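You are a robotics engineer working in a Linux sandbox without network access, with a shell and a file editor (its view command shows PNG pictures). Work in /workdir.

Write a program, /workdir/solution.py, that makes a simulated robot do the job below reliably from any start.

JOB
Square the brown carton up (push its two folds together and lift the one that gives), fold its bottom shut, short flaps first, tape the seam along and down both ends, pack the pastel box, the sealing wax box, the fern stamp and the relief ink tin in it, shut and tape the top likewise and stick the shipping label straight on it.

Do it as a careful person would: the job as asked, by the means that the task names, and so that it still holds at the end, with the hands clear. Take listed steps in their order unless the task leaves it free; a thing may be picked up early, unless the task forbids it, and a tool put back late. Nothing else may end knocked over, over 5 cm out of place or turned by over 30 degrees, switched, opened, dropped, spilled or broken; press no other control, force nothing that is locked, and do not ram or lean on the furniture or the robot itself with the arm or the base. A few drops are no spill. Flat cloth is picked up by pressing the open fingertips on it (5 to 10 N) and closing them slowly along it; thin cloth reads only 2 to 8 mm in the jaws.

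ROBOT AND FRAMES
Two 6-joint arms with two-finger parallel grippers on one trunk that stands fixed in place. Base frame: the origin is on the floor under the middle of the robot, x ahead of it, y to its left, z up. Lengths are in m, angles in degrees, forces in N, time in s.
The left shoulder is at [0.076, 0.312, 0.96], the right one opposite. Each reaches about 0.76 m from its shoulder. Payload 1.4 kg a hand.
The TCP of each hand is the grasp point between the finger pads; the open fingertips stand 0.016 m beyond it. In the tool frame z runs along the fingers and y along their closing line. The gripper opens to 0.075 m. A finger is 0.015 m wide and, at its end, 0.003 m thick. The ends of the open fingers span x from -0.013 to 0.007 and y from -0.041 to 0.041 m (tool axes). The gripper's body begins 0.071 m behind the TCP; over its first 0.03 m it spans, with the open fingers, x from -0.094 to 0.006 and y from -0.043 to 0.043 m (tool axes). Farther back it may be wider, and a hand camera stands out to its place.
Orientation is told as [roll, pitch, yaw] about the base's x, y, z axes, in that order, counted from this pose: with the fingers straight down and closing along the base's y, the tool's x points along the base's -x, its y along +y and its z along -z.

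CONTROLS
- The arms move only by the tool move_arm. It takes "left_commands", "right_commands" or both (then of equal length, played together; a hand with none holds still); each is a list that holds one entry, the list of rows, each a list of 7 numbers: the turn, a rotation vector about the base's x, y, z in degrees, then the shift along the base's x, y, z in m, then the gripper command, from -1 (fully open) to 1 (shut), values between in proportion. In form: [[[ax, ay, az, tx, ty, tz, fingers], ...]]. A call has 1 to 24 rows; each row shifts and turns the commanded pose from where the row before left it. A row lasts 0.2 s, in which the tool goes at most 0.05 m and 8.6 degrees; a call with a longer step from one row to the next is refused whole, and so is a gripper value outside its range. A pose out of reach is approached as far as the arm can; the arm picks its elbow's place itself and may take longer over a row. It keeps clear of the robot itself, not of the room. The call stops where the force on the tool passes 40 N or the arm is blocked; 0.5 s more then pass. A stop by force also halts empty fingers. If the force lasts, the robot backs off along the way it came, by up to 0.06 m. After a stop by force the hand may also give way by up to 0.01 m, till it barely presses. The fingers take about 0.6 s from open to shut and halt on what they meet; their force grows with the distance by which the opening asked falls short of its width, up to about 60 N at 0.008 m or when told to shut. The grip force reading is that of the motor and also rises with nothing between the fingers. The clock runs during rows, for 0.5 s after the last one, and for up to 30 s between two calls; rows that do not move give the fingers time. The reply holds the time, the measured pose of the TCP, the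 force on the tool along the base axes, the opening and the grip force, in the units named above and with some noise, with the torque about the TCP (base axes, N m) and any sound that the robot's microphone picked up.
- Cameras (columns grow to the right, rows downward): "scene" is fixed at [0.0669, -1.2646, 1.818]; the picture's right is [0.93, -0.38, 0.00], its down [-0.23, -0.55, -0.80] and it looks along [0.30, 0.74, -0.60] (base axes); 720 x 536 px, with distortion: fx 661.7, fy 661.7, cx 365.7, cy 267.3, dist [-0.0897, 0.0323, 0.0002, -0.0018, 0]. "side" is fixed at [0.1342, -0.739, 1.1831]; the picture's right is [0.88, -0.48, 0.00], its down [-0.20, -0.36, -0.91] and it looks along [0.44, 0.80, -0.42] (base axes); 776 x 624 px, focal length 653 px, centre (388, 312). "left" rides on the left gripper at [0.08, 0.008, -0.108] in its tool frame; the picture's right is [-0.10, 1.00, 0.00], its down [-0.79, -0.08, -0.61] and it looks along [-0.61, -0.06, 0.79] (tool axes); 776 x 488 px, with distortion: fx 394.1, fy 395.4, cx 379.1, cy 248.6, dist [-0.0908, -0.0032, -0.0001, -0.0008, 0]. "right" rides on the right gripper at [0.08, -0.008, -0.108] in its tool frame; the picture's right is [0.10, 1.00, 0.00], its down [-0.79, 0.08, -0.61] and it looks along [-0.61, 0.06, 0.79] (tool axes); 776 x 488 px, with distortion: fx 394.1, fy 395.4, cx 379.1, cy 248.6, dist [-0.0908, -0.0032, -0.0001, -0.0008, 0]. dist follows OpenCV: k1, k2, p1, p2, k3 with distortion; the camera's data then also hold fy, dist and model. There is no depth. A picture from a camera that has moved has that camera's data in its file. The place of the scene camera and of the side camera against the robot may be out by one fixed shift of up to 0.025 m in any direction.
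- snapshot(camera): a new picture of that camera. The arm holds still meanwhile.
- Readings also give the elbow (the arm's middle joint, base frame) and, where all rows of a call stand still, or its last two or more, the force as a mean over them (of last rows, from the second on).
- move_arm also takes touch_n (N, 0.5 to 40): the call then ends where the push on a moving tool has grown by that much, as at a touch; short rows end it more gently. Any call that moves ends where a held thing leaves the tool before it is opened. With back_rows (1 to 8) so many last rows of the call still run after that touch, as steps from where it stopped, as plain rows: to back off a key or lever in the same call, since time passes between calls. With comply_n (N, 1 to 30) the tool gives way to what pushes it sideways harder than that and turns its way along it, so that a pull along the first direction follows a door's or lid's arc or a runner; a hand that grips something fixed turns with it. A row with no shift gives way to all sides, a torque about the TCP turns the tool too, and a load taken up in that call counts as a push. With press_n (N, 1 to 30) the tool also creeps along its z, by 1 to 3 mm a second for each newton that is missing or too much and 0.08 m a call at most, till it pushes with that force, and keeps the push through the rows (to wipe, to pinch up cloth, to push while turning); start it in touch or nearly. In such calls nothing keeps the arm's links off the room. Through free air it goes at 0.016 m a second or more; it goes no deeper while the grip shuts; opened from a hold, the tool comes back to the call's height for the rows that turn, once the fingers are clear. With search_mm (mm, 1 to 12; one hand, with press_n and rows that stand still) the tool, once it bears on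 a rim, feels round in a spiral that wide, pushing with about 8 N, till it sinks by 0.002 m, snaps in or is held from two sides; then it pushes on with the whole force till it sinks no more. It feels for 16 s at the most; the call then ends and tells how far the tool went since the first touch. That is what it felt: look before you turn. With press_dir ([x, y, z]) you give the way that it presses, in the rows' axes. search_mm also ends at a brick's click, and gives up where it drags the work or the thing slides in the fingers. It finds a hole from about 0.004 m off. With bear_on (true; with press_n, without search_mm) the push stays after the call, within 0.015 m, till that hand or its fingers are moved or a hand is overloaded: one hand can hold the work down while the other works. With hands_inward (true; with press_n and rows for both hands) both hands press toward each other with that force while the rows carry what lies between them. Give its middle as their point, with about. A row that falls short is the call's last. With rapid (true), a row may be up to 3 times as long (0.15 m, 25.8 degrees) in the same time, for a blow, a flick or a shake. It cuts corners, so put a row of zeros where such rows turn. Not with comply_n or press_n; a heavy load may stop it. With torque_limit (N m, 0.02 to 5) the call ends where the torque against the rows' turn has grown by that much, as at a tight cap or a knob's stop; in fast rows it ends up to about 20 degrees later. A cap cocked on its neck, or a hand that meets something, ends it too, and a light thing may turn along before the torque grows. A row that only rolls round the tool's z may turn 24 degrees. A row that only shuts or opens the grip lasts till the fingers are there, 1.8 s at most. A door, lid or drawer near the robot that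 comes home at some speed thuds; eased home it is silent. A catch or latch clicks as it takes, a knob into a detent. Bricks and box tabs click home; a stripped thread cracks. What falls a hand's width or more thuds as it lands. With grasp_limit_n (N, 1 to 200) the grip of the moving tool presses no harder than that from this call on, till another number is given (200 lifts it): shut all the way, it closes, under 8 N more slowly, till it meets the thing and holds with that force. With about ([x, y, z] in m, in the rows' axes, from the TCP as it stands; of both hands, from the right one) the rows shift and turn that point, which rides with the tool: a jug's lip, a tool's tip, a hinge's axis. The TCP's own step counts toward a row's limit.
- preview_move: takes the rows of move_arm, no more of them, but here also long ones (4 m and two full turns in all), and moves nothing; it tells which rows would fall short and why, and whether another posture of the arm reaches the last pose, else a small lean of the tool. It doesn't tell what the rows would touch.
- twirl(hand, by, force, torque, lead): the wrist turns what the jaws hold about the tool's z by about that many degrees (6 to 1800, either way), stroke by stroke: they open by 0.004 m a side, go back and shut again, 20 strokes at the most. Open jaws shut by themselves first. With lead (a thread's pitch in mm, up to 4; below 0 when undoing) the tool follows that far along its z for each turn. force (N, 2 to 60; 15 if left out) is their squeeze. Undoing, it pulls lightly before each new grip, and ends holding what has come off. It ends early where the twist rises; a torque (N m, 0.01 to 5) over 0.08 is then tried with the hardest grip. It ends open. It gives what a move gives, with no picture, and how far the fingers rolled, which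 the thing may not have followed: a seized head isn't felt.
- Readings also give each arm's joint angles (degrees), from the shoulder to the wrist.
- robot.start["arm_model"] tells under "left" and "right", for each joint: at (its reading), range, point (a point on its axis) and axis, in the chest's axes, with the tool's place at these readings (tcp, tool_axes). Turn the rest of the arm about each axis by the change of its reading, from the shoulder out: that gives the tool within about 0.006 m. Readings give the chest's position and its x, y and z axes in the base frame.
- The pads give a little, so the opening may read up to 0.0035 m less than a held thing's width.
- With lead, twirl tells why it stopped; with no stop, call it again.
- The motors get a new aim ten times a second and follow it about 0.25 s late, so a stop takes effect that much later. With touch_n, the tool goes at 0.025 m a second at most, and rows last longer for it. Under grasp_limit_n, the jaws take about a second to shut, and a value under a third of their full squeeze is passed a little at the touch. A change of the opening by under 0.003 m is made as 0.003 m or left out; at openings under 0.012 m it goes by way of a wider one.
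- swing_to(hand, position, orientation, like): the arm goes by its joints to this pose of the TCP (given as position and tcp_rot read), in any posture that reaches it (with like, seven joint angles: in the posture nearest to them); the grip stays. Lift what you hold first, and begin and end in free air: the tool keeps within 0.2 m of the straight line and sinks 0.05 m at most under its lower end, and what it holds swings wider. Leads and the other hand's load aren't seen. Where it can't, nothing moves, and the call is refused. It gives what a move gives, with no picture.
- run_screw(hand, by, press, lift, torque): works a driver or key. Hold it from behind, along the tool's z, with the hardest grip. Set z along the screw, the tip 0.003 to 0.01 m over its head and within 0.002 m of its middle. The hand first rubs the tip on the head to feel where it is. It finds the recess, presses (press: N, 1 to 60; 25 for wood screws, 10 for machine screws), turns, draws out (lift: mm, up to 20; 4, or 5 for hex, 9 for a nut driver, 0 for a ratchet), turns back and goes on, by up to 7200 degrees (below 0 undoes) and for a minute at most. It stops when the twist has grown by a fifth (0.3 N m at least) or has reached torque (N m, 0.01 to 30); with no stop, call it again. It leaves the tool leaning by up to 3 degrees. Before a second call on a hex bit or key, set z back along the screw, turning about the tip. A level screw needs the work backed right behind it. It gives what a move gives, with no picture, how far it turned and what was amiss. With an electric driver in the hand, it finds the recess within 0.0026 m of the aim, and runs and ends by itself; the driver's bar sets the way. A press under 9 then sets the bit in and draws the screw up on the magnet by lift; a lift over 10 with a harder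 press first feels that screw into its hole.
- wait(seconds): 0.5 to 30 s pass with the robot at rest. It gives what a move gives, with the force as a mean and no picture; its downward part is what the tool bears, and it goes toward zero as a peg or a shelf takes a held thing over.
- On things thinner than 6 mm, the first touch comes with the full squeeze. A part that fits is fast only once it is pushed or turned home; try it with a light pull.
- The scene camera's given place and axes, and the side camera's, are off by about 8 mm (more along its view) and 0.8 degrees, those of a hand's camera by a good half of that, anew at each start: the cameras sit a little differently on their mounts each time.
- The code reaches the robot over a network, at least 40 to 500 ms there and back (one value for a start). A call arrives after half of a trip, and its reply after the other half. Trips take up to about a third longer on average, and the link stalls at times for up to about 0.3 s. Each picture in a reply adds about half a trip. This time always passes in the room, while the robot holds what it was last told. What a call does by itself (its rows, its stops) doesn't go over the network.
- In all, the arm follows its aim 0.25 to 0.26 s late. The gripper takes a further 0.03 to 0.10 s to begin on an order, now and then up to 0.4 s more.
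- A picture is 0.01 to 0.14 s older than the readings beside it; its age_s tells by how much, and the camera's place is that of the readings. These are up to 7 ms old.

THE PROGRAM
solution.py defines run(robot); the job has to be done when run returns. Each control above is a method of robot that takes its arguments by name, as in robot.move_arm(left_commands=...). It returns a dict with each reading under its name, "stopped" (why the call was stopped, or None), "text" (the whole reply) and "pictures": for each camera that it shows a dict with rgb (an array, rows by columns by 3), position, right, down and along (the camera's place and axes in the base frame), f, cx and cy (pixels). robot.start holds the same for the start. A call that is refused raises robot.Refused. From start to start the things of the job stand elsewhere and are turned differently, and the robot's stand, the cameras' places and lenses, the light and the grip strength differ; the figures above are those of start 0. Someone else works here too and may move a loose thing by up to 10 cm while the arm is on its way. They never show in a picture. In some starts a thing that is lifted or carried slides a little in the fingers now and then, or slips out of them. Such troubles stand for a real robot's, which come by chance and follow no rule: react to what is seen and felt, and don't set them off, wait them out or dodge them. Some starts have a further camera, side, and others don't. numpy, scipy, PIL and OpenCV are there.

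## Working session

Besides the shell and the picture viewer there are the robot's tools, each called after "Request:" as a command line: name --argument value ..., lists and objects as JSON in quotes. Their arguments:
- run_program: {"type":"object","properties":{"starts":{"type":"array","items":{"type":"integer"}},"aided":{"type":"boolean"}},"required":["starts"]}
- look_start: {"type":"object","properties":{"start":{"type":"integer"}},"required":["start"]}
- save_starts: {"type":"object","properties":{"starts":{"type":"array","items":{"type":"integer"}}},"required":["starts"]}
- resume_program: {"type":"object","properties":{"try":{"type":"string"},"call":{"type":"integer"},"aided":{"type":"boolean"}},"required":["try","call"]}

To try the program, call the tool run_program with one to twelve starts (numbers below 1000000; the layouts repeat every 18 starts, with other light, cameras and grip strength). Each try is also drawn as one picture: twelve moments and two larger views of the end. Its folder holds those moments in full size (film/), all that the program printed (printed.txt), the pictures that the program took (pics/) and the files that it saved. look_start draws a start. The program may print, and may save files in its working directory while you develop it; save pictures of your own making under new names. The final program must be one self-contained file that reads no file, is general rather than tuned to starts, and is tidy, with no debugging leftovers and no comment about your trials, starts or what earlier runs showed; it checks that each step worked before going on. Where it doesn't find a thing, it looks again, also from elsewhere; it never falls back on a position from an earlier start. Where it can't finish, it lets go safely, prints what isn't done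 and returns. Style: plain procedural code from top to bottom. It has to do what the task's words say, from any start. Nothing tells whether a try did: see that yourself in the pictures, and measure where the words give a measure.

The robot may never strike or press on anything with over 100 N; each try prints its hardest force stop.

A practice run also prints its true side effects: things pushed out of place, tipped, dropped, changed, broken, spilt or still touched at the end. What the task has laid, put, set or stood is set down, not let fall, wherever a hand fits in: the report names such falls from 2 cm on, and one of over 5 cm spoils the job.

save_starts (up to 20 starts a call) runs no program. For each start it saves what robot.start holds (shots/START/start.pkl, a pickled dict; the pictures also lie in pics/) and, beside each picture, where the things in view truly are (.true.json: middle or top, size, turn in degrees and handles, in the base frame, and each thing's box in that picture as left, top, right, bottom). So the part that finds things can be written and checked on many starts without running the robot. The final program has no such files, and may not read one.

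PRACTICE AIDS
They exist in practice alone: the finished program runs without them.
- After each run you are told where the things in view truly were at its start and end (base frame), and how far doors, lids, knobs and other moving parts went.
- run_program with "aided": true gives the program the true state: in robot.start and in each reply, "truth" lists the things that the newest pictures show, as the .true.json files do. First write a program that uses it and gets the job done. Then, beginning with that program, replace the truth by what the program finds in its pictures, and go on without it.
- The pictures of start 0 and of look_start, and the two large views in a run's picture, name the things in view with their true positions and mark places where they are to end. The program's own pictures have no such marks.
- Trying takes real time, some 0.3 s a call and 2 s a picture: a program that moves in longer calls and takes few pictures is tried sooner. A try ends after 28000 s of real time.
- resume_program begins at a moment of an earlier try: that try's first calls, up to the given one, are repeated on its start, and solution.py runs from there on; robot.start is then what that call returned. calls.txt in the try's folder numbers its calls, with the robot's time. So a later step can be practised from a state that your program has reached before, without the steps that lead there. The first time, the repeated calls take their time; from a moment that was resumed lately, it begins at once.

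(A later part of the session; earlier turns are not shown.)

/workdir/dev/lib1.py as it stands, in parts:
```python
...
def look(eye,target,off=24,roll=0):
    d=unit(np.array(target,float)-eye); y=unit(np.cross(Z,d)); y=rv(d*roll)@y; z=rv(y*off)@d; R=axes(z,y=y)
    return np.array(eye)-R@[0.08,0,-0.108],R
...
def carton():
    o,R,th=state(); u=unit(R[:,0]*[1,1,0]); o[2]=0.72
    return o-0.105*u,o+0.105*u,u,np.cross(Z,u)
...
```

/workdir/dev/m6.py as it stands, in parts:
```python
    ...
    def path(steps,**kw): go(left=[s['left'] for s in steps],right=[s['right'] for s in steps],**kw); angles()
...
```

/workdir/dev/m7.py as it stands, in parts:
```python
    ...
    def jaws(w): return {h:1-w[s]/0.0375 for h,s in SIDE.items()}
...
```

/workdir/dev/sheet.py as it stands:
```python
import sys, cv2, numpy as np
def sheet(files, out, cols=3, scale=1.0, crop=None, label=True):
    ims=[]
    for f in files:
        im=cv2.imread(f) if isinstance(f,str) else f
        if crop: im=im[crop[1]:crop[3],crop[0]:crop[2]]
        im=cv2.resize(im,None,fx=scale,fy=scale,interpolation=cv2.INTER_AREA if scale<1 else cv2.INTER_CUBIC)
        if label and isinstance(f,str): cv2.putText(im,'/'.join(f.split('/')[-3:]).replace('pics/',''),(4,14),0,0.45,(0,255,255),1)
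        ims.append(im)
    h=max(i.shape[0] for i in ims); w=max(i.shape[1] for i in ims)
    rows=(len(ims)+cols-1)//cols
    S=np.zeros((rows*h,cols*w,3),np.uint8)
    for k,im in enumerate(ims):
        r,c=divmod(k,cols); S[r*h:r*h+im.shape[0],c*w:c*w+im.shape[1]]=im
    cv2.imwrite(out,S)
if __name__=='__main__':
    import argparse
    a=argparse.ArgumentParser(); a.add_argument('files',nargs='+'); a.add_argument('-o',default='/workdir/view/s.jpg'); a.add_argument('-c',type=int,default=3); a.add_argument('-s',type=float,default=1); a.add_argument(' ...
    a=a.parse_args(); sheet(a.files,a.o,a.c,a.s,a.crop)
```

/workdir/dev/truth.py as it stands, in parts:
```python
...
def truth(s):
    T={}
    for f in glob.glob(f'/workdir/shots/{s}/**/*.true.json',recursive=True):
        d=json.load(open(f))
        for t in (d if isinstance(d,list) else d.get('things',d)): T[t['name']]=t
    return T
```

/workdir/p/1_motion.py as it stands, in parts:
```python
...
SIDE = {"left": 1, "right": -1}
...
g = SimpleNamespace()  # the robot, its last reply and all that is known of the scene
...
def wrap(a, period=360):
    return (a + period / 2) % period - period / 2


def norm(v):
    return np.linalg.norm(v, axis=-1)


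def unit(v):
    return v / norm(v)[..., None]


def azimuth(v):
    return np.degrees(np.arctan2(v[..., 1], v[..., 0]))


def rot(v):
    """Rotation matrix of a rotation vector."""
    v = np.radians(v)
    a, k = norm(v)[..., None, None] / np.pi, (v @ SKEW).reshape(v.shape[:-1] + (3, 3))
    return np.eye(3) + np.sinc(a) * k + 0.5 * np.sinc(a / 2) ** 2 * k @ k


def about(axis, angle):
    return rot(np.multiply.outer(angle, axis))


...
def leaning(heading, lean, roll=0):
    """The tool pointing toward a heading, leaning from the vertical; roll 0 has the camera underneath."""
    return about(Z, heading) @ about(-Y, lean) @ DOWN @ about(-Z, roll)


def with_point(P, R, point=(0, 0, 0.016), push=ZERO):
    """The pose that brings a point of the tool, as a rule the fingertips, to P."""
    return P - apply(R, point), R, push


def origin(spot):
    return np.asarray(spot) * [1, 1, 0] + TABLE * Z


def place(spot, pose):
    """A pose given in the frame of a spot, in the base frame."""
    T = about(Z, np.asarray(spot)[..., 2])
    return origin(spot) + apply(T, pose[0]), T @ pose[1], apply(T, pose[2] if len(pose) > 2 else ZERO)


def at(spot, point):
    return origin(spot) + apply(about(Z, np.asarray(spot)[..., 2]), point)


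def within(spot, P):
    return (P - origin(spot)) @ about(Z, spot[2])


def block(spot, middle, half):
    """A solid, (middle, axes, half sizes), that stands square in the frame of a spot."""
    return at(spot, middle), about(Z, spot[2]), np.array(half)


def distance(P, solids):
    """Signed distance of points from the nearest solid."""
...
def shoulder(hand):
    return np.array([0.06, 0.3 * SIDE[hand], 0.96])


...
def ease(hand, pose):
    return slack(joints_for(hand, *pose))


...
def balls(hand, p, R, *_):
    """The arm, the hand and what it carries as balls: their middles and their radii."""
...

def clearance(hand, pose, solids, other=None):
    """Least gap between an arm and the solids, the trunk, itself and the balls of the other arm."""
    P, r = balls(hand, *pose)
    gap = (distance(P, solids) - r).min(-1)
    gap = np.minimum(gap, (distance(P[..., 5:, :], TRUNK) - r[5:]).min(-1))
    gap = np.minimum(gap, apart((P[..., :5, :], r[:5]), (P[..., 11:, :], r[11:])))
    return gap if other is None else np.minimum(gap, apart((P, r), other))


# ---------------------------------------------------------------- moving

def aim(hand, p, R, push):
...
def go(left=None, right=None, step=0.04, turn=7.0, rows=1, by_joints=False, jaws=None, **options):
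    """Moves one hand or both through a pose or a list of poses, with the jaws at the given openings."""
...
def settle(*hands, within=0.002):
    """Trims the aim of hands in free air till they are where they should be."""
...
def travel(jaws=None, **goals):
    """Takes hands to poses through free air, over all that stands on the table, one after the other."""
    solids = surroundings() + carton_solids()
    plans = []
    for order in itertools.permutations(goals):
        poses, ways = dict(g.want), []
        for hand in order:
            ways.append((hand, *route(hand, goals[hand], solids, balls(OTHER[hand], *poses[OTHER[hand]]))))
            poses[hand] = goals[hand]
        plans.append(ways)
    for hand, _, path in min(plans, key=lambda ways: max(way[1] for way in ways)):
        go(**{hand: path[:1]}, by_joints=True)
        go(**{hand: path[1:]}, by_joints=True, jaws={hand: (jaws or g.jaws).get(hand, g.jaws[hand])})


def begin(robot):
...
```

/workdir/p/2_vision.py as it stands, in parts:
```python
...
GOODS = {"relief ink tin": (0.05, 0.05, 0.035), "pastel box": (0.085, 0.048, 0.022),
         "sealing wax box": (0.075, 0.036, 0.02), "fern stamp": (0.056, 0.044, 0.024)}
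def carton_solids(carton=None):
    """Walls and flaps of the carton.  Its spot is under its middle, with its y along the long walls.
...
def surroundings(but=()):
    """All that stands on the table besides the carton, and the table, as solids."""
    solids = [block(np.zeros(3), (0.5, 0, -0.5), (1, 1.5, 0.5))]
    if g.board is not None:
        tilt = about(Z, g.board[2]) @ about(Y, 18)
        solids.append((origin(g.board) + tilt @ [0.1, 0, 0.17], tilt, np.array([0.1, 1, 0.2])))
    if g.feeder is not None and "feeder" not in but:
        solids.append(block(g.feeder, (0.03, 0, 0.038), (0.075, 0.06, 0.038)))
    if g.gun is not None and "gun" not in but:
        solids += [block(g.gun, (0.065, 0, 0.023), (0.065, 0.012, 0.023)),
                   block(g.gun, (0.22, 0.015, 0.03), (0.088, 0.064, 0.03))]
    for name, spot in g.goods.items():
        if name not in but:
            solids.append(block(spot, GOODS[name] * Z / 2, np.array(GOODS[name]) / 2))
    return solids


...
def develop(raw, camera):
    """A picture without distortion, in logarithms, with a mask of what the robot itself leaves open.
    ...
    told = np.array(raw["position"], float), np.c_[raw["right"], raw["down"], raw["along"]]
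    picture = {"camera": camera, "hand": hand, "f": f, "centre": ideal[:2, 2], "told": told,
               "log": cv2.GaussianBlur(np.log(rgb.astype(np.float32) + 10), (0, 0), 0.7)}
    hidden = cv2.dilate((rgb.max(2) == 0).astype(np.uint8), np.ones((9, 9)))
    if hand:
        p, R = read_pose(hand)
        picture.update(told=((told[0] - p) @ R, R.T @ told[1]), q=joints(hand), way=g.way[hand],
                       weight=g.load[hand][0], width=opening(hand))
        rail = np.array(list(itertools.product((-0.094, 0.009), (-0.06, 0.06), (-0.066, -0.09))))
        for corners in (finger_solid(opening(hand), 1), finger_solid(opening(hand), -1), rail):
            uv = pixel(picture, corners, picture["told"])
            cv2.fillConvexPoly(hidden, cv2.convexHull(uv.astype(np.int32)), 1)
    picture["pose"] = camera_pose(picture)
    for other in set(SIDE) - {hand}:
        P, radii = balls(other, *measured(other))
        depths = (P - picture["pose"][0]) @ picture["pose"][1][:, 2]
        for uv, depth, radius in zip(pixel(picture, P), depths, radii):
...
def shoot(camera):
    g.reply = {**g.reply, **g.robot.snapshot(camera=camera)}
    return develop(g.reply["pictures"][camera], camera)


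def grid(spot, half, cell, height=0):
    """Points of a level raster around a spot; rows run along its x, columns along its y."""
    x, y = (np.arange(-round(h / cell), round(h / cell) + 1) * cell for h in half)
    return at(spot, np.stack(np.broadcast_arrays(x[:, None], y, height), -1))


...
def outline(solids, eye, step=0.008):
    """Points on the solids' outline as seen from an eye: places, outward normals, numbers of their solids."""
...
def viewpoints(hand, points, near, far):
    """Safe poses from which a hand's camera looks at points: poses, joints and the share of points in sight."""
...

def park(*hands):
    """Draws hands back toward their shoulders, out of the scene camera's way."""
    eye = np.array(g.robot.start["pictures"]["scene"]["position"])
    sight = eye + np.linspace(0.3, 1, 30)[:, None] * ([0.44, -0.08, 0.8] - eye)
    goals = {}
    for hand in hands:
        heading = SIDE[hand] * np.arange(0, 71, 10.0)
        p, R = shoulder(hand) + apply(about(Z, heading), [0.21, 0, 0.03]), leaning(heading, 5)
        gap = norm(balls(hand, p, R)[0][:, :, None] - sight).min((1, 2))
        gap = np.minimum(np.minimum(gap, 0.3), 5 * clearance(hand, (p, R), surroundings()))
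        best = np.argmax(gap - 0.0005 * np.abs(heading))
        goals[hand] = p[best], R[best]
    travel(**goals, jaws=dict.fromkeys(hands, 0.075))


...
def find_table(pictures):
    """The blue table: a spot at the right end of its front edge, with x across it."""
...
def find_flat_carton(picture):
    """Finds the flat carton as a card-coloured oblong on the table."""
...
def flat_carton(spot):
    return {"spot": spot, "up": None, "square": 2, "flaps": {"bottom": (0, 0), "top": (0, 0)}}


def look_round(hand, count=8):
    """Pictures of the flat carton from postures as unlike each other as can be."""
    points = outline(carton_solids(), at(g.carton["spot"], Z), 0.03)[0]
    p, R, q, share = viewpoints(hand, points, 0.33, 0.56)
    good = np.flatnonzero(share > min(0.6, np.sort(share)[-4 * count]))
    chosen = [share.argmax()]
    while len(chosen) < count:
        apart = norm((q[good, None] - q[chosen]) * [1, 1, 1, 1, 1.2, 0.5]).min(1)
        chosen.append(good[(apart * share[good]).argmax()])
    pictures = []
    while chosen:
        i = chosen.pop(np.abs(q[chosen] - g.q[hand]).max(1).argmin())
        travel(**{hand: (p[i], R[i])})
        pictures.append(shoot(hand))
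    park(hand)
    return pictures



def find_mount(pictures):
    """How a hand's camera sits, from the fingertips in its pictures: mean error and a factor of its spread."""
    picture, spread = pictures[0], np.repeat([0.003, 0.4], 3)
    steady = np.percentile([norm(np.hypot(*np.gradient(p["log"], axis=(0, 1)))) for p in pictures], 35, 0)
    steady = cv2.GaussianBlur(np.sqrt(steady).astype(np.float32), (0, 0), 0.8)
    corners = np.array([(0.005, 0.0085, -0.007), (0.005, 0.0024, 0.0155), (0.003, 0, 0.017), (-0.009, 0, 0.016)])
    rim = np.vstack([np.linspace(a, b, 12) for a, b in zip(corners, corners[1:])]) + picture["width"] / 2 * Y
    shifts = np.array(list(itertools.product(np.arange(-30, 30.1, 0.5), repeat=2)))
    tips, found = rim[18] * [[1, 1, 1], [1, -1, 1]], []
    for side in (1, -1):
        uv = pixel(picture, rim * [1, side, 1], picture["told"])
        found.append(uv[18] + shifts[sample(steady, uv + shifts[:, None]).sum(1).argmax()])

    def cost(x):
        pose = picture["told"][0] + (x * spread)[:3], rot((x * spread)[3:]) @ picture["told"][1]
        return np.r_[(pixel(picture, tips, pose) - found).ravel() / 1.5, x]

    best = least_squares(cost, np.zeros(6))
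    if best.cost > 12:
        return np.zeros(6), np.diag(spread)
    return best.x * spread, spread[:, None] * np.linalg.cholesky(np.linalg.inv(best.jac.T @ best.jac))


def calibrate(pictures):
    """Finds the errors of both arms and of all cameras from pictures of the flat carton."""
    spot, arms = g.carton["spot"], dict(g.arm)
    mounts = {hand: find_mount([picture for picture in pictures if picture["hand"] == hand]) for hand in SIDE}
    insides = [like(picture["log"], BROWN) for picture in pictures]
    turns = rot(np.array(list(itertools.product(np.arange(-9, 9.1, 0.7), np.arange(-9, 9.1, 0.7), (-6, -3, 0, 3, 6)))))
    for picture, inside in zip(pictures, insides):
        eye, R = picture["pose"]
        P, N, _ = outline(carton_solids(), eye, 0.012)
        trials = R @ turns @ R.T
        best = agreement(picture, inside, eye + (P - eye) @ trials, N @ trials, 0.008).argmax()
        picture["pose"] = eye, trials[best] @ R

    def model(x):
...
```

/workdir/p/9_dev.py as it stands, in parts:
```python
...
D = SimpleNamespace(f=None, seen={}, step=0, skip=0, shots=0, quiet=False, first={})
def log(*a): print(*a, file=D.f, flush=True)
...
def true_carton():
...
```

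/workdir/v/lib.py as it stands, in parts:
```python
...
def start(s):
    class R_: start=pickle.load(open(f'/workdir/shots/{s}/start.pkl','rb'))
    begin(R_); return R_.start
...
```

```bash
cd /workdir; cat dev/m4.py; echo ---m5; awk '/^def press/,/^def [a-oq-z]/' dev/m5.py; awk '/^def roll/{b=""; p=1} p{b=b"\n"$0} END{print b}' dev/m5.py; echo ---m8; cat dev/m8.py; echo ---m9; cat dev/m9.py; echo ---; cat dev/e3[1-9].py | cut -c1-250 | tail -42
```

```text
def gunlying():
    c=T('red tape gun'); gx=rv(Z*c['yaw'])@X; H=np.array(c['handles'][0]); log('gun',c)
    return H-0.06*gx,np.c_[gx,np.cross(Z,gx),Z]
NOLOAD=(0,np.zeros(3),np.array([0,0,0.014]))
ROLLER=np.array([0.295,-0.032,0]); HUB=np.array([0.19,0.025,0])
def grasp(o,M,al,flip,hx):
    Rg=axes(X*cosd(al)-Z*sind(al),y=flip*Y); pg=np.array([hx,0,-0.004]); p=o+M@pg; R=M@Rg
    go(right=(p+0.07*Z,R),grip={'right':-0.6},joint=True); settle('right',tol=0.003)
    go(right=(p,R),step=0.015); settle('right',tol=0.002)
    go(grip={'right':1},n=5)
    g.m['gun']=(pg,Rg); g.load['right']=(4.5,Rg.T@([0.175,0.015,0]-pg),Rg.T@(ROLLER-pg))
def held(o,M): pg,Rg=g.m['gun']; return o+M@pg,M@Rg
def release():
    g.load['right']=NOLOAD; go(right=g.want['right'],n=3); go(grip={'right':-0.6},n=4); go(right=(g.want['right'][0]+0.08*Z,None),step=0.02)
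def lookgun():
    go(right=([0.45,-0.43,0.86],rv(-35*Z)@rpy([0,-5,0])),grip={'right':-0.6},joint=True); snap('right'); log([t['name'] for t in g.r['truth']])
def takegun():
    lookgun()
    o,M=gunlying(); grasp(o,M,55,1,0.08)
    M1=rv(Z*52); o1=o+M@HUB-M1@HUB-0.07*X
    go(right=[held(o+0.02*Z,M),held(o1+0.02*Z,M1),held(o1,M1)],step=0.015,turn=5); release(); lookgun()
    o,M=gunlying(); grasp(o,M,70,-1,0.10)
    go(right=held(o+0.12*Z,M),step=0.02)
def gunpose(P,a,phi,F=(0,0,0)):
    gx=a*cosd(phi)-Z*sind(phi); gy=-a*sind(phi)-Z*cosd(phi); M=np.c_[gx,gy,np.cross(gx,gy)]
    return (*held(P-M@ROLLER,M),np.array(F,float))
def hold(s,x,F=0,up=0):
    c,a,f,th=upright(); R=rv(Z*(30 if s>0 else 0))@axes(-Z*cosd(52)-s*a*sind(52),x=s*a-Z*5); return c+(0.0525+up)*Z+x*a-R@[0.007,0,0.016],R,-F*Z
def rol():
    c,a,f,th=upright(); p,R=meas('right'); d=p+R@g.load['right'][2]-c; log('      roller',ints(1000*np.array([d@a,d@f,d[2]])),'F',ints(np.array([a,f,Z])@force('right')),[t for t in g.r.get('truth',[]) if 'tape' in t['name'] and 'gun' not in t['name']]); angles()
def trueroller():
    t=[t for t in g.r.get('truth',[]) if t['name']=='red tape gun']
    if not t or 'handles' not in t[0]: return None
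    c,a,f,th=upright(); H=np.array(t[0]['handles'][0]); d=unit(np.array(t[0]['centre'])-H); n=unit(np.cross(d,np.cross(-f,d)))
    gx=rv(-n*10.5)@d; P=H+0.235*gx-0.032*np.cross(n,gx)-c
    return ints(1000*np.array([P@a,P@f,P[2]])),round(np.degrees(np.arctan2(-gx[2],gx@a)))
def rol():
    c,a,f,th=upright(); p,R=meas('right'); d=p+R@g.load['right'][2]-c; log('      roller',ints(1000*np.array([d@a,d@f,d[2]])),trueroller(),'F',ints(np.array([a,f,Z])@force('right')),[t for t in g.r.get('truth',[]) if 'tape' in t['name'] and 'gun' not in t['name']] or ''); angles()
def rollerat():
    p,R=meas('right'); return p+R@g.load['right'][2]
def roll(P,a,phi,n=0*Z,N=0,step=0.006,**kw):
    b=g.m.setdefault('bias',np.zeros(3)); go(right=gunpose(P+b,a,phi,N*n),step=step,**kw)
    e=P-rollerat(); e-=n*(e@n); g.m['bias']=b+0.6*e; rol()
def corner(x,y,F=0,up=0):
    c,a,f,th=upright(); R=leaning(np.degrees(np.arctan2(f[1],f[0]))-50,55,0); return c+(0.0525+up)*Z+x*a+y*f-R@[0.007,0,0.016],R,-F*Z
---m5
def press(c,a,x,y,az,lean,F=0*Z,up=0):
    R=leaning(az,lean,0); return c+(0.0525+up)*Z+x*a+y*np.cross(a,Z)-R@[0.007,0,0.016],R,np.array(F,float)
def longfold():

def roll(P,a,phi,n=0*Z,N=0,step=0.006,n_=1,**kw):
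    b=g.m.setdefault('bias',np.zeros(3)); go(right=gunpose(P+b,a,phi,N*n),step=step,n=n_,turn=5,**kw)
    e=P-rollerat(); e-=n*(e@n); g.m['bias']=b+0.6*e; rol()
def angles():
    o,R,th=state(); a=unit(R[:,0]*[1,1,0]); a*=np.sign(a[1])
    log('     ',f'th={th:.0f}' if abs(th-90)>1.5 else '',' '.join(f'{k}={a:.0f}' for k,a in sorted(g.fl.items()) if min(abs(a),abs(a-90))>2.5),'c',ints(1000*(o+R@[0.07*cosd(th),0,0.07*sind(th)])),f'psi={azimuth(a)-90:.0f}',f'up={100*R[2,1]:.0f}' if abs(R[2,1])<0.998 else '')
---m8
def clamp(s,P,psi,lean,F=0,gap=0,tilt=33):
    """the pad of the open hand's outer finger on an end wall; P: middle between the two hands"""
    a=rv(Z*psi)@Y; r=np.cross(a,Z)*sind(lean)-Z*cosd(lean); R=axes(r*cosd(tilt)-s*a*sind(tilt),y=a)
    return P+s*(0.1085+gap)*a-R@[0,s*0.0375,0.016],R,-s*F*a
def topple(c1,psi1,dry=False,lean0=70,lean1=26):
    c,a,f,th=upright(); psi0=azimuth(f); q=np.array([-0.05,0,0.028]); foot=np.array([0.0718,0,-0.122])
    end=c1+rv(Z*psi1)@rv(Y*90)@foot; end[2]=0.72
    def station(k,gam,lift,lean):
        psi=psi0+(psi1-psi0)*k; start=c+rv(Z*psi0)@foot; edge=start+(end-start)*k+lift*Z
        return edge+rv(Z*psi)@rv(Y*gam)@(q-foot),psi,lean0+(lean1-lean0)*lean
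    S=[station(*k) for k in ((0,0,0,0),(0.05,15,0.004,0.15),(0.3,35,0.012,0.4),(0.65,50,0.012,0.7),(1,60,0.01,0.9),(1,65,-0.002,1),(1,78,-0.002,1),(1,90,0,1))]
    if dry: return [[round(margin(ik(h,*clamp(s,*st)[:2]))) for st in S] for h,s in SIDE.items()],S
    shift=np.zeros(3)
    def at(st,F=0,gap=0,up=0): return both(lambda s:clamp(s,st[0]+up*Z+shift,*st[1:],F,gap))
    travel(**at(S[0],0,0.025,0.03),grip=grips(0.075)); go(**at(S[0],0,0.012)); settle('left','right',tol=0.003); angles()
    go(**at(S[0],2),step=0.004,n=4); go(**at(S[0],5),n=4); angles()
    for u,v in zip(S,S[1:]):
        go(**at(v,5),step=0.012,turn=4); angles()
    go(**at(v,5,0,-0.004),n=2); go(**at(v),n=4); angles(); go(**at(v,0,0.015,0.01)); go(**at(v,0,0.03,0.05)); angles()
GOODS={'pastel box':(0.085,0.048,0.022),'sealing wax box':(0.075,0.036,0.02),'fern stamp':(0.056,0.044,0.024),'relief ink tin':(0.05,0.05,0.035)}
BASE={'left':np.array([0.06,0.3,0]),'right':np.array([0.06,-0.3,0])}
def thing(name):
    t=T(name); return np.array([*t['centre'][:2],0.72]),t['yaw']+90*(t['size'][1]>t['size'][0])
def gripping(P,az,lean,tilt=0,off=0,high=0.006):
    R=leaning(az,lean,0)@rv(X*tilt); return P-off*(rv(Z*az)@X)+(high+0.016*cosd(lean)+0.007*sind(lean)+0.025*abs(sind(tilt)))*Z,R
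def pick(h,name,like=0,off=0,high=0.006):
    P,yaw=thing(name); size=GOODS[name]; C=[]
    for az,lean,tilt in itertools.product(range(0,360,15 if 'tin' in name else 180),range(0,51,5),(0,-6,6,-12,12)):
        p,R=gripping(P,yaw+az,lean,tilt,off,high); q=ik(h,p,R); m=min(margin(q),margin(ik(h,p+0.05*Z,R)))
        C.append((round(min(m,8)*5-abs(lean-like)*0.5-abs(tilt)-abs(q[5])*0.03),az,lean,tilt))
    _,az,lean,tilt=max(C); p,R=gripping(P,yaw+az,lean,tilt,off,high); log('  pick',name,max(C))
    travel(**{h:(p+0.05*Z,R)},grip={h:-1}); settle(h,tol=0.003)
    go(**{h:(p,R)},step=0.015); go(grip={h:1},n=1,grasp_limit_n=15); log('  width',g.r[h+'_grip_width'],size[1])
    go(**{h:(p+0.05*Z,R)},step=0.02); return lean,tilt,g.r[h+'_grip_width']
def letgo(h,w): go(grip={h:max(-1,1-(w+0.012)/0.0375)},n=3)
def shift(h,name,P):
    lean,tilt,w=pick(h,name); p,R=gripping(P,azimuth(P-BASE[h]),lean,tilt)
    go(**{h:(p+0.05*Z,R)},joint=True); go(**{h:(p-0.001*Z,R)},step=0.015); letgo(h,w); go(**{h:(p+0.06*Z,R)},step=0.03)
def pack(name,x):
    L,W,H=GOODS[name]; tin='tin' in name; off=0 if tin else L/2-0.017
    lean,tilt,w=pick('left',name,0 if tin else 20,off,H-0.012); c,a,f,th=upright(); k=azimuth(f); P=c+x*a-(0.029 if tin else 0.035)*f; P[2]=0
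    def at(z,lean): return P+z*Z,rv(f*x*130)@leaning(k,lean,0)
    def easy(z): return next((at(z,l) for l in range(0,40,2) if margin(ik('left',*at(z,l)))>6))
    log('  margins',[round(margin(ik('left',*at(u,0)))) for u in (0.95,0.9,0.85,0.8,0.78)])
    travel(left=easy(0.955)); settle('left',tol=0.003); angles()
    go(left=[easy(z) for z in (0.92,0.88,0.84,0.80)],step=0.02); angles(); go(left=easy(0.788 if tin else 0.781),step=0.008); angles(); log(T(name)['centre'],T(name)['tilt'])
    letgo('left',w); log(T(name)['centre'],T(name)['tilt'])
    go(left=[easy(z) for z in (0.84,0.88,0.92)],step=0.03); angles()
---m9
def label():
    t=T('shipping label'); P=np.array(t['centre']); az=t['yaw']+90; d=rv(Z*az)@X; c,a,f,th=upright(); k=azimuth(-a); E=P-0.027*d
    spot=c+0.0535*Z-0.036*f+0.027*a
    def at(Q,az,lean,roll): R=leaning(az,lean,roll); return tip(Q,R),R
    C=[(min(20,*[margin(ik('left',*p)) for p in (at(E,az,l,r),at(E-0.07*d,az,l,r),at(spot,k,62,r))])+l*0.3,l,r) for l in (55,62,70) for r in (90,-90)]
    _,lean,r=max(C); log(max(C))
    travel(left=at(E-0.045*d+0.02*Z,az,lean,r),grip={'left':0.1}); go(left=at(E-0.03*d,az,lean,r)); settle('left',tol=0.002); snap('left')
    go(left=at(E,az,lean,r),step=0.01); settle('left',tol=0.002); go(grip={'left':1},n=4); snap('left'); log(T('shipping label'))
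    for fw,up in ((0.004,0.012),(0.016,0.028),(0.03,0.045),(0.045,0.062),(0.055,0.08),(0.055,0.10)):
        go(left=at(E+fw*d+up*Z,az,lean,r),step=0.005); log(T('shipping label'))
    snap('left')
    go(left=at(E-0.06*d+0.11*Z,az,lean,r)); travel(left=at(spot+0.06*Z,k,58,r)); settle('left',tol=0.002); snap('left','side'); log(T('shipping label'))
    for up in (0.035,0.02,0.012):
        go(left=at(spot+up*Z,k,58,r),step=0.006); log(T('shipping label'))
    go(grip={'left':0.75},n=4); log(T('shipping label'))
    go(left=at(spot+0.012*Z+0.03*a,k,58,r),step=0.006); log(T('shipping label')); angles()
    go(left=at(spot+0.07*Z+0.03*a,k,58,r)); log(T('shipping label'))
    L=lambda x,F,up=0:press(c,a,x,-0.036,k,15,-F*Z,up)
    travel(left=L(-0.035,0,0.03),grip={'left':0.1}); go(left=L(-0.035,3),n=4); go(left=L(0.035,3),step=0.008); go(left=L(0.035,0,0.04)); angles(); log(T('shipping label')); snap('left','side')
def gunback():
    o,M=gunlying(); grasp(o,M,65,1,0.09); M1=rv(Z*7); o1=np.array([0.496,-0.437,0.749])-0.06*M1[:,0]
    go(right=[held(o+0.02*Z,M),held(o1+0.02*Z,M1),held(o1,M1)],step=0.015,turn=5); release()
---
        log('note',[(round(margin(ik(h,*t[:2]))),ints(ik(h,*t[:2]))) for h,t in at(0).items()])
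        travel(**at(0,0.03,0.03),grip=grips(0)); go(**at(0,0.012)); settle('left','right',tol=0.003)
        go(**at(2),step=0.004,n=4); go(**at(6),n=5); angles(); go(**at(6,0,0.03),step=0.008); angles()
        for F in (5,4,3,2.5,2,1.5,1):
            go(**at(F,0,0.03),n=2); log('   F',F); angles()
            if upright()[0][2]<0.845: break
        go(**at(0,0.03,0.03)); c,a,f,th=upright(); P=c+0.015*Z
def main():
    topple(np.array([0.49,-0.17,0]),-2); snap('scene'); flapstand(np.array([0.46,-0.10,0]),5); snap('scene')
def main():
    flapstand(np.array([0.40,-0.19,0]),0,foot=0.052)
    travel(left=(np.array([0.34,0.25,0.98]),rpy([0,-20,0])))
    c,a,f,th=upright(); k=azimuth(f)
    def dive(P,az,zs):
        R=leaning(az,0,0); at=lambda z:(np.r_[P[:2],z],R)
        travel(right=at(0.93),grip={'right':-0.4}); settle('right',tol=0.003)
        for z in zs:
            go(right=at(z),step=0.012); angles()
            if meas('right')[0][2]-z>0.012: break
        snap('side'); go(right=at(0.93),step=0.02); angles()
    dive(c-0.036*f,k,(0.82,0.80,0.79,0.78,0.77,0.76,0.75))
    c,a,f,th=upright(); k=azimuth(f)
    dive(c+0.004*a,k+90,(0.84,0.80,0.785,0.77,0.76,0.75))
def main():
    travel(right=(np.array([0.34,-0.34,0.98]),rpy([0,-20,0])),grip={'right':1})
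    travel(left=(np.array([0.40,0.18,0.95]),leaning(-10,15,0)),grip={'left':-1}); snap('left')
    shift('left','relief ink tin',np.array([0.43,0.46,0.72])); shift('left','sealing wax box',np.array([0.43,0.36,0.72]))
    go(left=(np.array([0.40,0.25,0.95]),leaning(-10,15,0)),joint=True); snap('left'); go(grip={'left':-0.3},grasp_limit_n=200)
    flapstand(np.array([0.42,0.02,0]),0,foot=0.054)
    for k in (('pastel box',-0.004,0.02,0.006),('sealing wax box',-0.004,-0.025,0.006),('fern stamp',-0.004,0.02,0.028),('relief ink tin',-0.004,-0.025,0.026)): pack(*k)
    travel(left=(np.array([0.42,0.0,0.97]),leaning(-40,25,0))); snap('left')
def main():
    for k in (('pastel box',0),('sealing wax box',-0.06),('fern stamp',0.06),('relief ink tin',0)): pack(*k)
    travel(left=look(np.array([0.33,0.05,1.08]),[0.42,0.03,0.75])); snap('left'); go(grip={'left':-0.3},grasp_limit_n=200)
    turn(np.array([0.46,-0.09,0]),3); shortfold(); snap('scene')
def regun():
    o,M=gunlying(); grasp(o,M,80,-1,0.10); g.m['park']=(o,M); go(right=held(o+0.12*Z,M),step=0.02)
def main():
    go(grip={'left':-0.3},grasp_limit_n=200)
    turn(np.array([0.46,-0.09,0]),3); shortfold()
    travel(right=(np.array([0.34,-0.36,0.98]),rpy([0,-20,0])),grip={'right':1})
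    turn(np.array([0.46,-0.10,0]),52); longfold(); regun(); shut(); togun(); tape(); snap('scene'); gundown(); snap('side')
```

```bash
cd /workdir; cat dev/truth.py; cat > v/t3.py <<'E'
exec(open('/workdir/v/lib.py').read())
for s in range(18):
    st=start(s); pic=develop(st['pictures']['scene'],'scene'); tb=find_table([pic]); t=truth(s)
    if s==0: print({k:v for k,v in t.items() if 'carton' not in k})
    def f(n,dy=0):
        if n not in t: return '      -      '
        c=t[n]['centre']; return f"{c[0]*100:3.0f},{c[1]*100:3.0f},{wrap(t[n].get('yaw',0)+dy):4.0f} "
    c=t['brown carton']; m=np.array(c['centre'])+0.07*about(Z,c['yaw'])[:,0]
    print(f"{s:2d} T{tb[0]*100:3.0f},{tb[1]*100:3.0f},{tb[2]:3.0f} C{m[0]*100:3.0f},{m[1]*100:3.0f},{c['yaw']+90:3.0f} G",f('red tape gun'),'L',f('shipping label',90),'|',*[f(n) for n in GOODS])
E
python3 v/t3.py
```

```text
import json,glob
def truth(s):
    T={}
    for f in glob.glob(f'/workdir/shots/{s}/**/*.true.json',recursive=True):
        d=json.load(open(f))
        for t in (d if isinstance(d,list) else d.get('things',d)): T[t['name']]=t
    return T
{'pastel box': {'name': 'pastel box', 'centre': [0.405, 0.252, 0.731], 'size': [0.085, 0.048, 0.022], 'yaw': -26.0, 'tilt': 0, 'foot_top_z': [0.72, 0.742], 'box': [186, 187, 240, 266]}, 'sealing wax box': {'name': 'sealing wax box', 'centre': [0.414, 0.148, 0.73], 'size': [0.075, 0.036, 0.02], 'yaw': -4.0, 'tilt': 0, 'foot_top_z': [0.72, 0.74], 'box': [108, 208, 164, 267]}, 'fern stamp': {'name': 'fern stamp', 'centre': [0.572, 0.229, 0.732], 'size': [0.044, 0.056, 0.024], 'yaw': -149.0, 'tilt': 0, 'foot_top_z': [0.72, 0.744]}, 'relief ink tin': {'name': 'relief ink tin', 'centre': [0.535, 0.124, 0.737], 'size': [0.05, 0.05, 0.035], 'yaw': 62.0, 'tilt': 0, 'foot_top_z':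 [0.72, 0.755], 'box': [134, 292, 181, 334]}, 'shipping label': {'name': 'shipping label', 'centre': [0.703, 0.185, 0.795], 'size': [0.06, 0.09, 0.0], 'yaw': -78.0, 'tilt': 0, 'foot_top_z': [0.794, 0.796]}}
 0 T 37,-51, -0 C 51,-13,-21 G       -       L  70, 18,  12  |  54, 12,  62   40, 25, -26   41, 15,  -4   57, 23,-149 
 1 T 29,-57,  0 C 44,-18, 19 G       -       L  57, 15, -27  |  45, 11, -83   32, 20, 119   35,  9,  68   43, 19,-158 
 2 T 38,-67,  1 C 49,-29, 17 G       -       L  67,  3,  -5  |  71,-16,  98   46,  2,-102   57, -2, 123   59,  8,  62 
 3 T 39,-74,  1 C 48,-33, -3 G       -       L  70, -0, -13  |  72,-14,  14   57, -7, -58   44, -5,-168   55,  6, -73 
 4 T 18,-62, -4 C 36,-22, -3 G       -       L  54,  7,  15  |  41,  7, 120   26, 19, -87   43, 19,  39   31,  9,  36 
 5 T 26,-52, -0 C 42,-11, 27 G       -       L  58, 19,   5  |  51, 14,-107   33, 28, 164   41, 16, -97   44, 25, 176 
 6 T 28,-56,  0 C 36,-20,  5 G       -       L  58, 16,   4  |  36,  4,-140   33, 24, 166   43,  6, -89   44, 16, 106 
 7 T 29,-64,  0 C 48,-20,-33 G       -       L  64,  8,  12  |  37, 19, -38   42,  9, -46   55,  8,   8   49, 20,-137 
 8 T 30,-55,  0 C 50,-15, 27 G       -       L  62, 15,  -2  |  34, 12,   9   40, 26, 157   50, 18,-103   55, 28, -41 
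 9 T 22,-60,  0 C 32,-24, 14 G       -       L  56,  7,  -5  |  35,  3, -22   28, 12,-163   37, 15,  88   44,  1, -23 
10 T 25,-52, -0 C 49,-18,  5 G       -       L  59, 15, -25  |  42, 11, -91   34, 21,  66   33,  6, -16   50, 12,  88 
11 T 18,-57, -8 C 36,-18, 19 G       -       L  53,  9,   0  |  26,  6,  93   26, 16, -81   44, 18, 179   44,  8,  97 
12 T 29,-68,  0 C 51,-22, -2 G       -       L  54,  4,   9  |  33,-10, -53   36, 13, -79   33, -0,-115   45,  8,-144 
13 T -3,-26,-45 C 43,-15,-52 G       -       L  67,  1, -45  |  56,  4,   6   57, 18, -98   43, 13, 164   64, 11,  32 
14 T 32,-50, -0 C 50,-13,  4 G       -       L  64, 18,   3  |  55, 13, -79   35, 29, -89   44, 20,-154   42, 30,  71 
15 T 20,-60, -2 C 42,-23,-18 G       -       L  52, 11,  -7  |  30, -3,-106   30, 12, -93   31,  4,   2   41, 14, -95 
16 T 20,-65, -0 C 42,-24,  9 G       -       L  52,  7,   7  |  36,  0, -28   34, 12, -16   26,  2, -70   44, 14,-149 
17 T  8, -6,-45 C 31,-13,-46 G       -       L  62,  1, -35  |  46,  4, -41   42, 17,  30   55,  9,  74   56,-10, -99 
```

View /workdir/view/layouts.jpg

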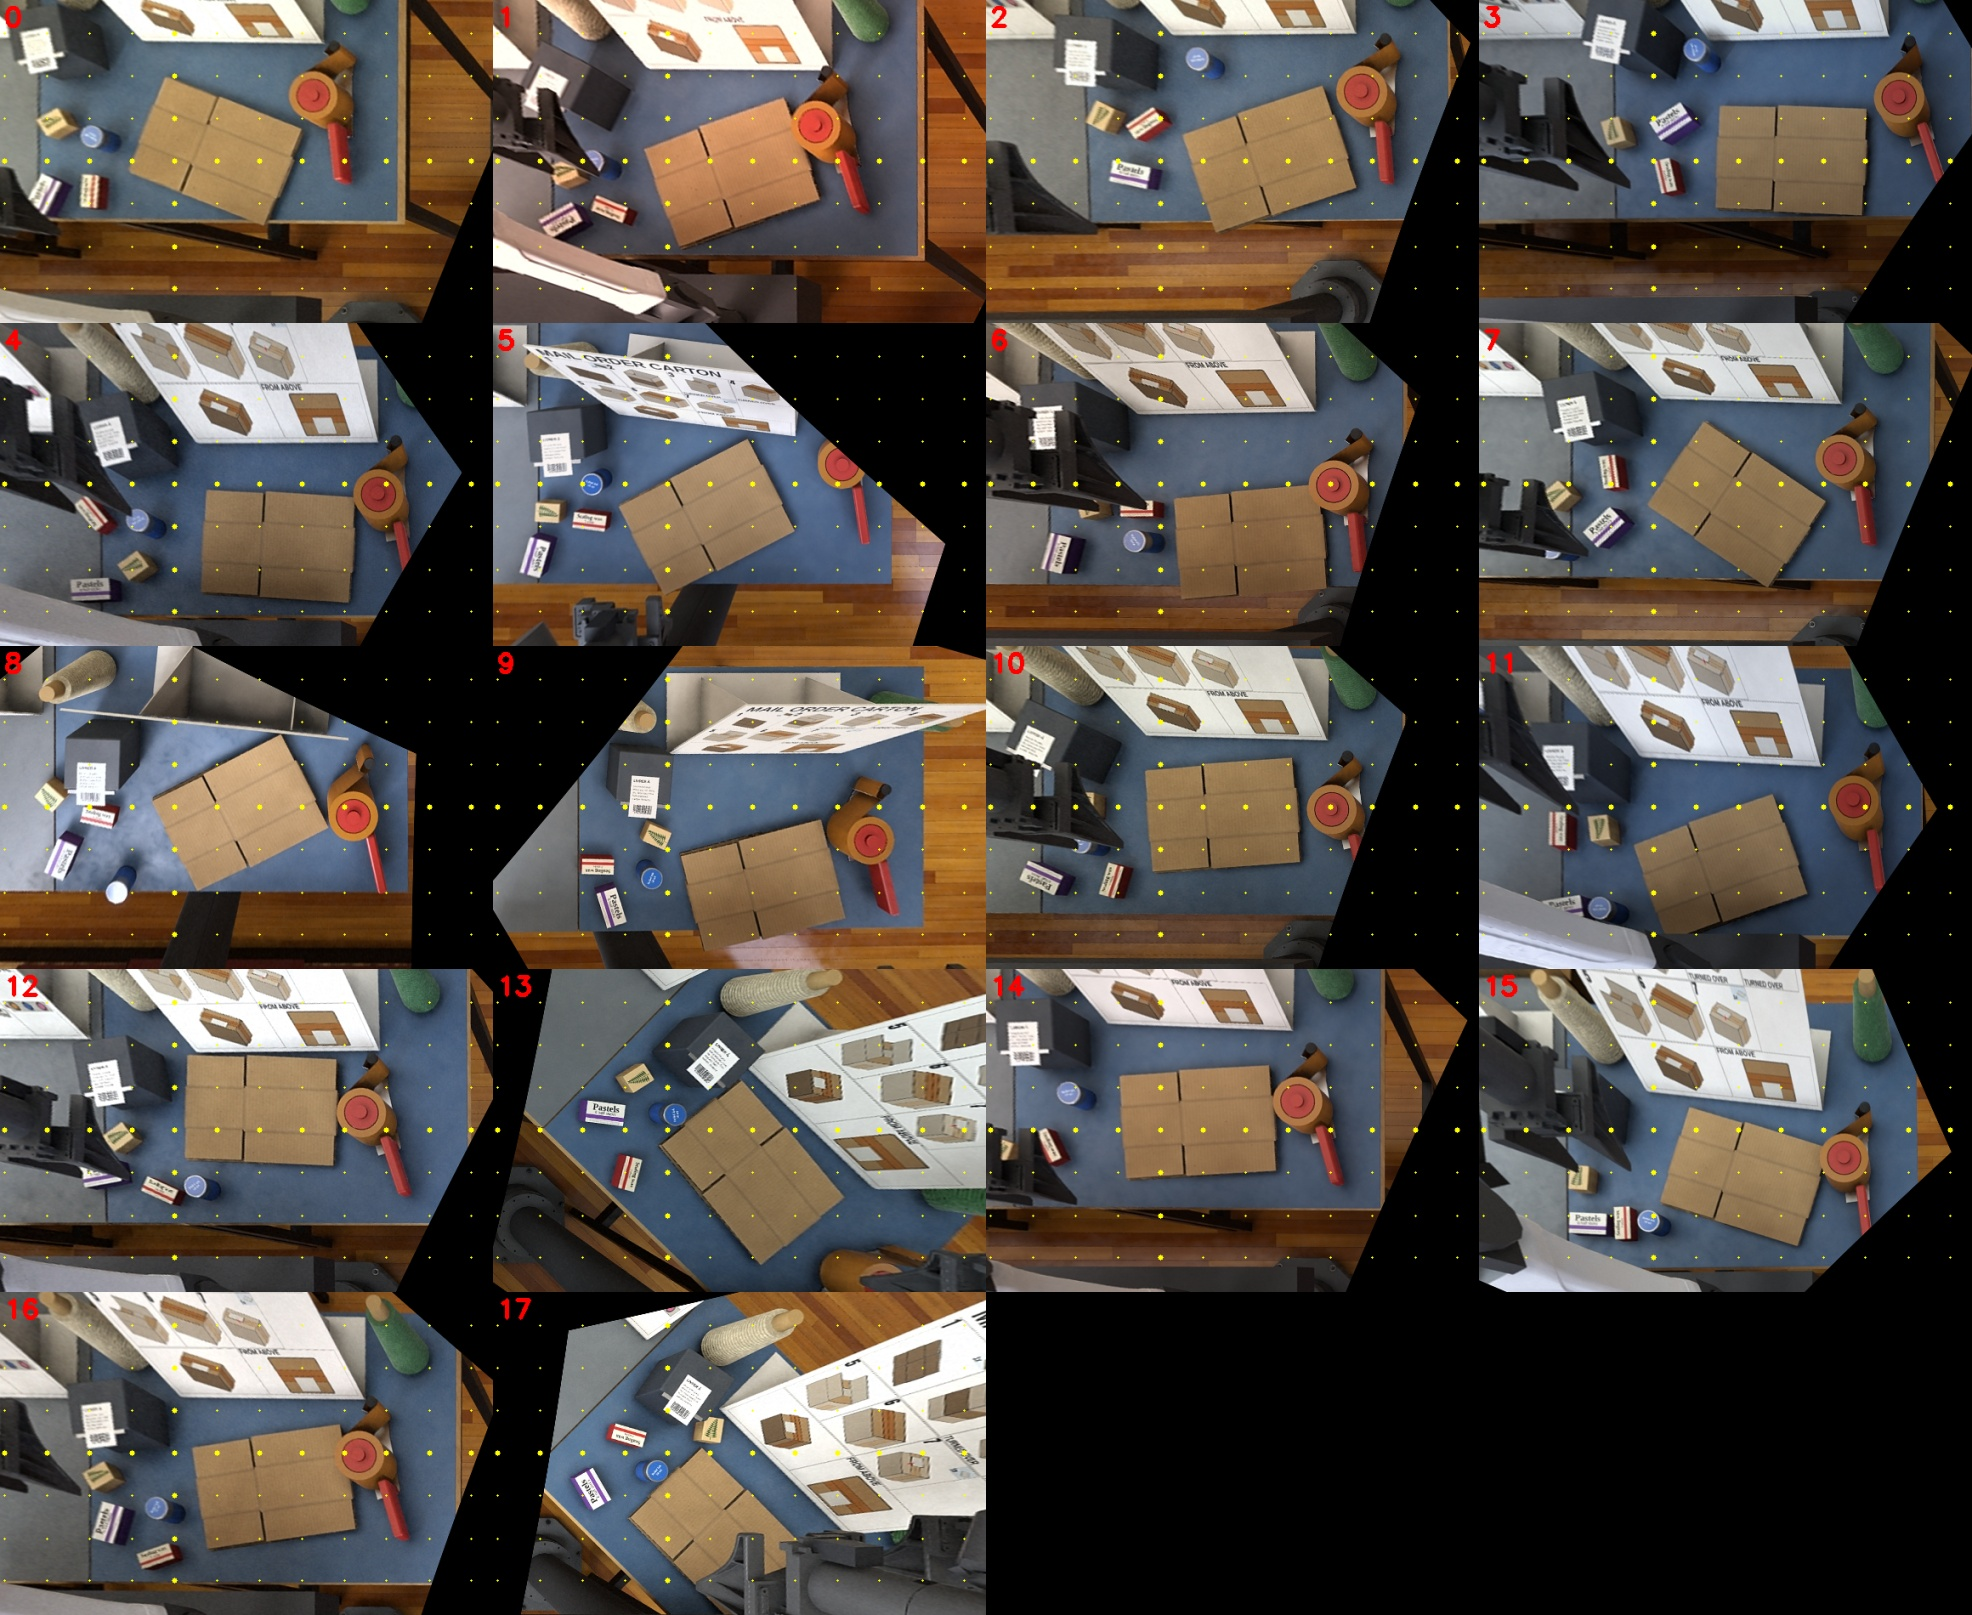

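```bash
cd /workdir; python3 - <<'E'
s=open('p/1_motion.py').read()
s=s.replace('''def clearance(hand, pose, solids, other=None):
    """Least gap between an arm and the solids, the trunk, itself and the balls of the other arm."""
    P, r = balls(hand, *pose)
    gap = (distance(P, solids) - r).min(-1)
''','''def clearance(hand, pose, solids, other=None, touched=()):
    """Least gap between an arm and the solids, the trunk, itself and the balls of the other arm.

    The fingers may meet the touched solids.
    """
    P, r = balls(hand, *pose)
    gap = (distance(P, solids) - r).min(-1)
    gap = np.minimum(gap, np.delete(distance(P, touched) - r + 0.012, (11, 12, 13), -1).min(-1))
''')
s=s.replace('''# ---------------------------------------------------------------- moving
''','''def rate(poses, solids, touched=()):
    """How well a list of moments, each with a pose for one hand or both, suits the arms; under 0 it does not."""
    score = 12
    for moment in poses:
        for hand, pose in moment.items():
            other = balls("right", *moment["right"]) if hand == "left" and "right" in moment else None
            gap = clearance(hand, pose, solids, other, touched)
            score = np.minimum(score, np.minimum(ease(hand, pose) - 2, 500 * (gap - 0.004)))
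    return score


def options(*ranges):
    """All combinations of values, as one array for each range."""
    return np.array(list(itertools.product(*ranges)), float).T


# ---------------------------------------------------------------- moving
''')
open('p/1_motion.py','w').write(s)
s=open('p/2_vision.py').read()
a=s.index('def look_round'); b=s.index('def find_mount'); s=s[:a]+s[b:]
s=s.replace('''def park(*hands):''','''def look(hand, points, count=1, near=0.3, far=0.52):
    """Pictures of points: one from the best posture near by, the others from postures as unlike as can be."""
    p, R, q, share = viewpoints(hand, points, near, far)
    if len(q) < 4 * count:
        return []
    good = np.flatnonzero(share >= min(0.6, np.sort(share)[-4 * count]))
    steep = -(R @ [-0.4, 0, 0.92])[:, 2]
    chosen = [np.argmax(share + 0.6 * steep - 0.002 * norm(q - g.q[hand]))]
    while len(chosen) < count:
        unlike = norm((q[good, None] - q[chosen]) * [1, 1, 1, 1, 1.2, 0.5]).min(1)
        chosen.append(good[(unlike * share[good]).argmax()])
    pictures = []
    while chosen:
        i = chosen.pop(np.abs(q[chosen] - g.q[hand]).max(1).argmin())
        travel(**{hand: (p[i], R[i])})
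        pictures.append(shoot(hand))
    return pictures


def carton_points():
    return outline(carton_solids(), at(g.carton["spot"], Z), 0.03)[0]


def park(*hands):''')
s=s.replace('''    if g.board is not None:
''','''    if g.feeder is None:
        solids.append(block(np.zeros(3), (0.5, 0, 0.04), (1, 1.5, 0.04)))
    if g.board is not None:
''')
s=s.replace('''    turns = rot(np.array(list(itertools.product(np.arange(-9, 9.1, 0.7), np.arange(-9, 9.1, 0.7), (-6, -3, 0, 3, 6)))))''','''    turns = rot(options(np.arange(-9, 9.1, 0.7), np.arange(-9, 9.1, 0.7), (-6, -3, 0, 3, 6)).T)''')
s=s.replace('''np.array(list(itertools.product(np.arange(-30, 30.1, 0.5), repeat=2)))''','''options(*[np.arange(-30, 30.1, 0.5)] * 2).T''')
s=s.replace('''np.array(list(itertools.product((-0.094, 0.009), (-0.06, 0.06), (-0.066, -0.09))))''','''options((-0.094, 0.009), (-0.06, 0.06), (-0.066, -0.09)).T''')
open('p/2_vision.py','w').write(s)
s=open('p/1_motion.py').read()
s=s.replace('''        go(**{hand: path[:1]}, by_joints=True)
        go(**{hand: path[1:]}, by_joints=True, jaws={hand: (jaws or g.jaws).get(hand, g.jaws[hand])})
''','''        if norm(path[0][0] - g.want[hand][0]) > 0.002:
            go(**{hand: path[:1]}, by_joints=True)
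        go(**{hand: path[1:]}, by_joints=True, jaws={hand: (jaws or g.jaws).get(hand, g.jaws[hand])})
''')
open('p/1_motion.py','w').write(s)
E
cat > x/c2.py <<'E'
def drag(goal,F):
    spot=g.carton['spot']; P={'left':np.array([-0.08,0.12,0.008]),'right':np.array([0.06,-0.11,0.008])}; S=spot+np.linspace(0,1,5)[:,None]*(goal-spot); pose={}
    for h in SIDE:
        head,lean=options(range(-90,91,10),range(15,46,5))
        f=lambda s,head,lean,up=0,F=0,h=h: place(s,with_point(P[h]+up*Z,leaning(head,lean),(0.006,0,0.016),-F*Z))
        sc=rate([{h:f(s,head,lean)} for s in S[::2]],surroundings()[2:],surroundings()[:1])-0.05*abs(lean-25)-0.02*abs(head+spot[2]-azimuth(at(spot,P[h])-shoulder(h))); i=sc.argmax(); log(h,sc[i],head[i],lean[i])
        pose[h]=lambda s,up=0,F=0,f=f,a=head[i],b=lean[i]: f(s,a,b,up,F)
    travel(**{h:pose[h](spot,0.09) for h in SIDE},jaws=dict.fromkeys(SIDE,0.03)); go(**{h:pose[h](spot,0.015) for h in SIDE}); settle(*SIDE)
    go(**{h:pose[h](spot,0,F) for h in SIDE},rows=5)
    for s in S[1:]:
        go(**{h:(*pose[h](s)[:2],-F*Z+0.4*F*unit(pose[h](goal)[0]-pose[h](spot)[0])) for h in SIDE},step=0.008,rows=3)
    go(**{h:pose[h](goal,0,0) for h in SIDE},rows=3); go(**{h:pose[h](goal,0.09) for h in SIDE}); g.carton['spot']=goal; log('goal',goal,'true',true_carton()[0]+[0,0,0])
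def run(robot):
    begin(robot); park('left','right'); pics=[shoot('scene')]; g.table=find_table(pics); g.carton=flat_carton(find_flat_carton(pics[0]))
    g.table=np.r_[at(g.table,within(g.table,origin(g.carton['spot']))*Y)[:2],g.table[2]]; g.board=np.r_[at(g.table,(0.39,0,0))[:2],g.table[2]]
    for h in SIDE:
        pics+=look(h,carton_points(),7,0.33,0.56)
        look(h,grid(np.r_[at(g.table,(0.2,0.28*SIDE[h],0))[:2],g.table[2]],(0.18,0.2 if h=='left' else 0.08),0.04).reshape(-1,3),3 if h=='left' else 2,0.33,0.6); park(h)
    pics.append(shoot('scene')); log(*calibrate(pics)); log(g.arm,g.carton); pickle.dump((g.arm,g.scene_error,g.carton,g.cast,g.table),open('cal.pkl','wb')); log('real',time.time()-D.t0)
    s=g.carton['spot']; drag(s+[0,0.05,0],6); drag(s+[0,0.05,-15],6)
E
dev/mk c2; cat > dev/lg <<'E'
#!/bin/bash
# dev/lg RUN_START [from-pattern] [width]
f=$(ls -d /workdir/runs/*$1 | tail -1)/log.txt
if [ -n "$2" ]; then awk -v p="$2" '$0~p{f=1} f' $f; else cat $f; fi | grep -v "   shot" | cut -c1-${3:-190}
E
chmod +x dev/lg
```

```text
(no output)
```

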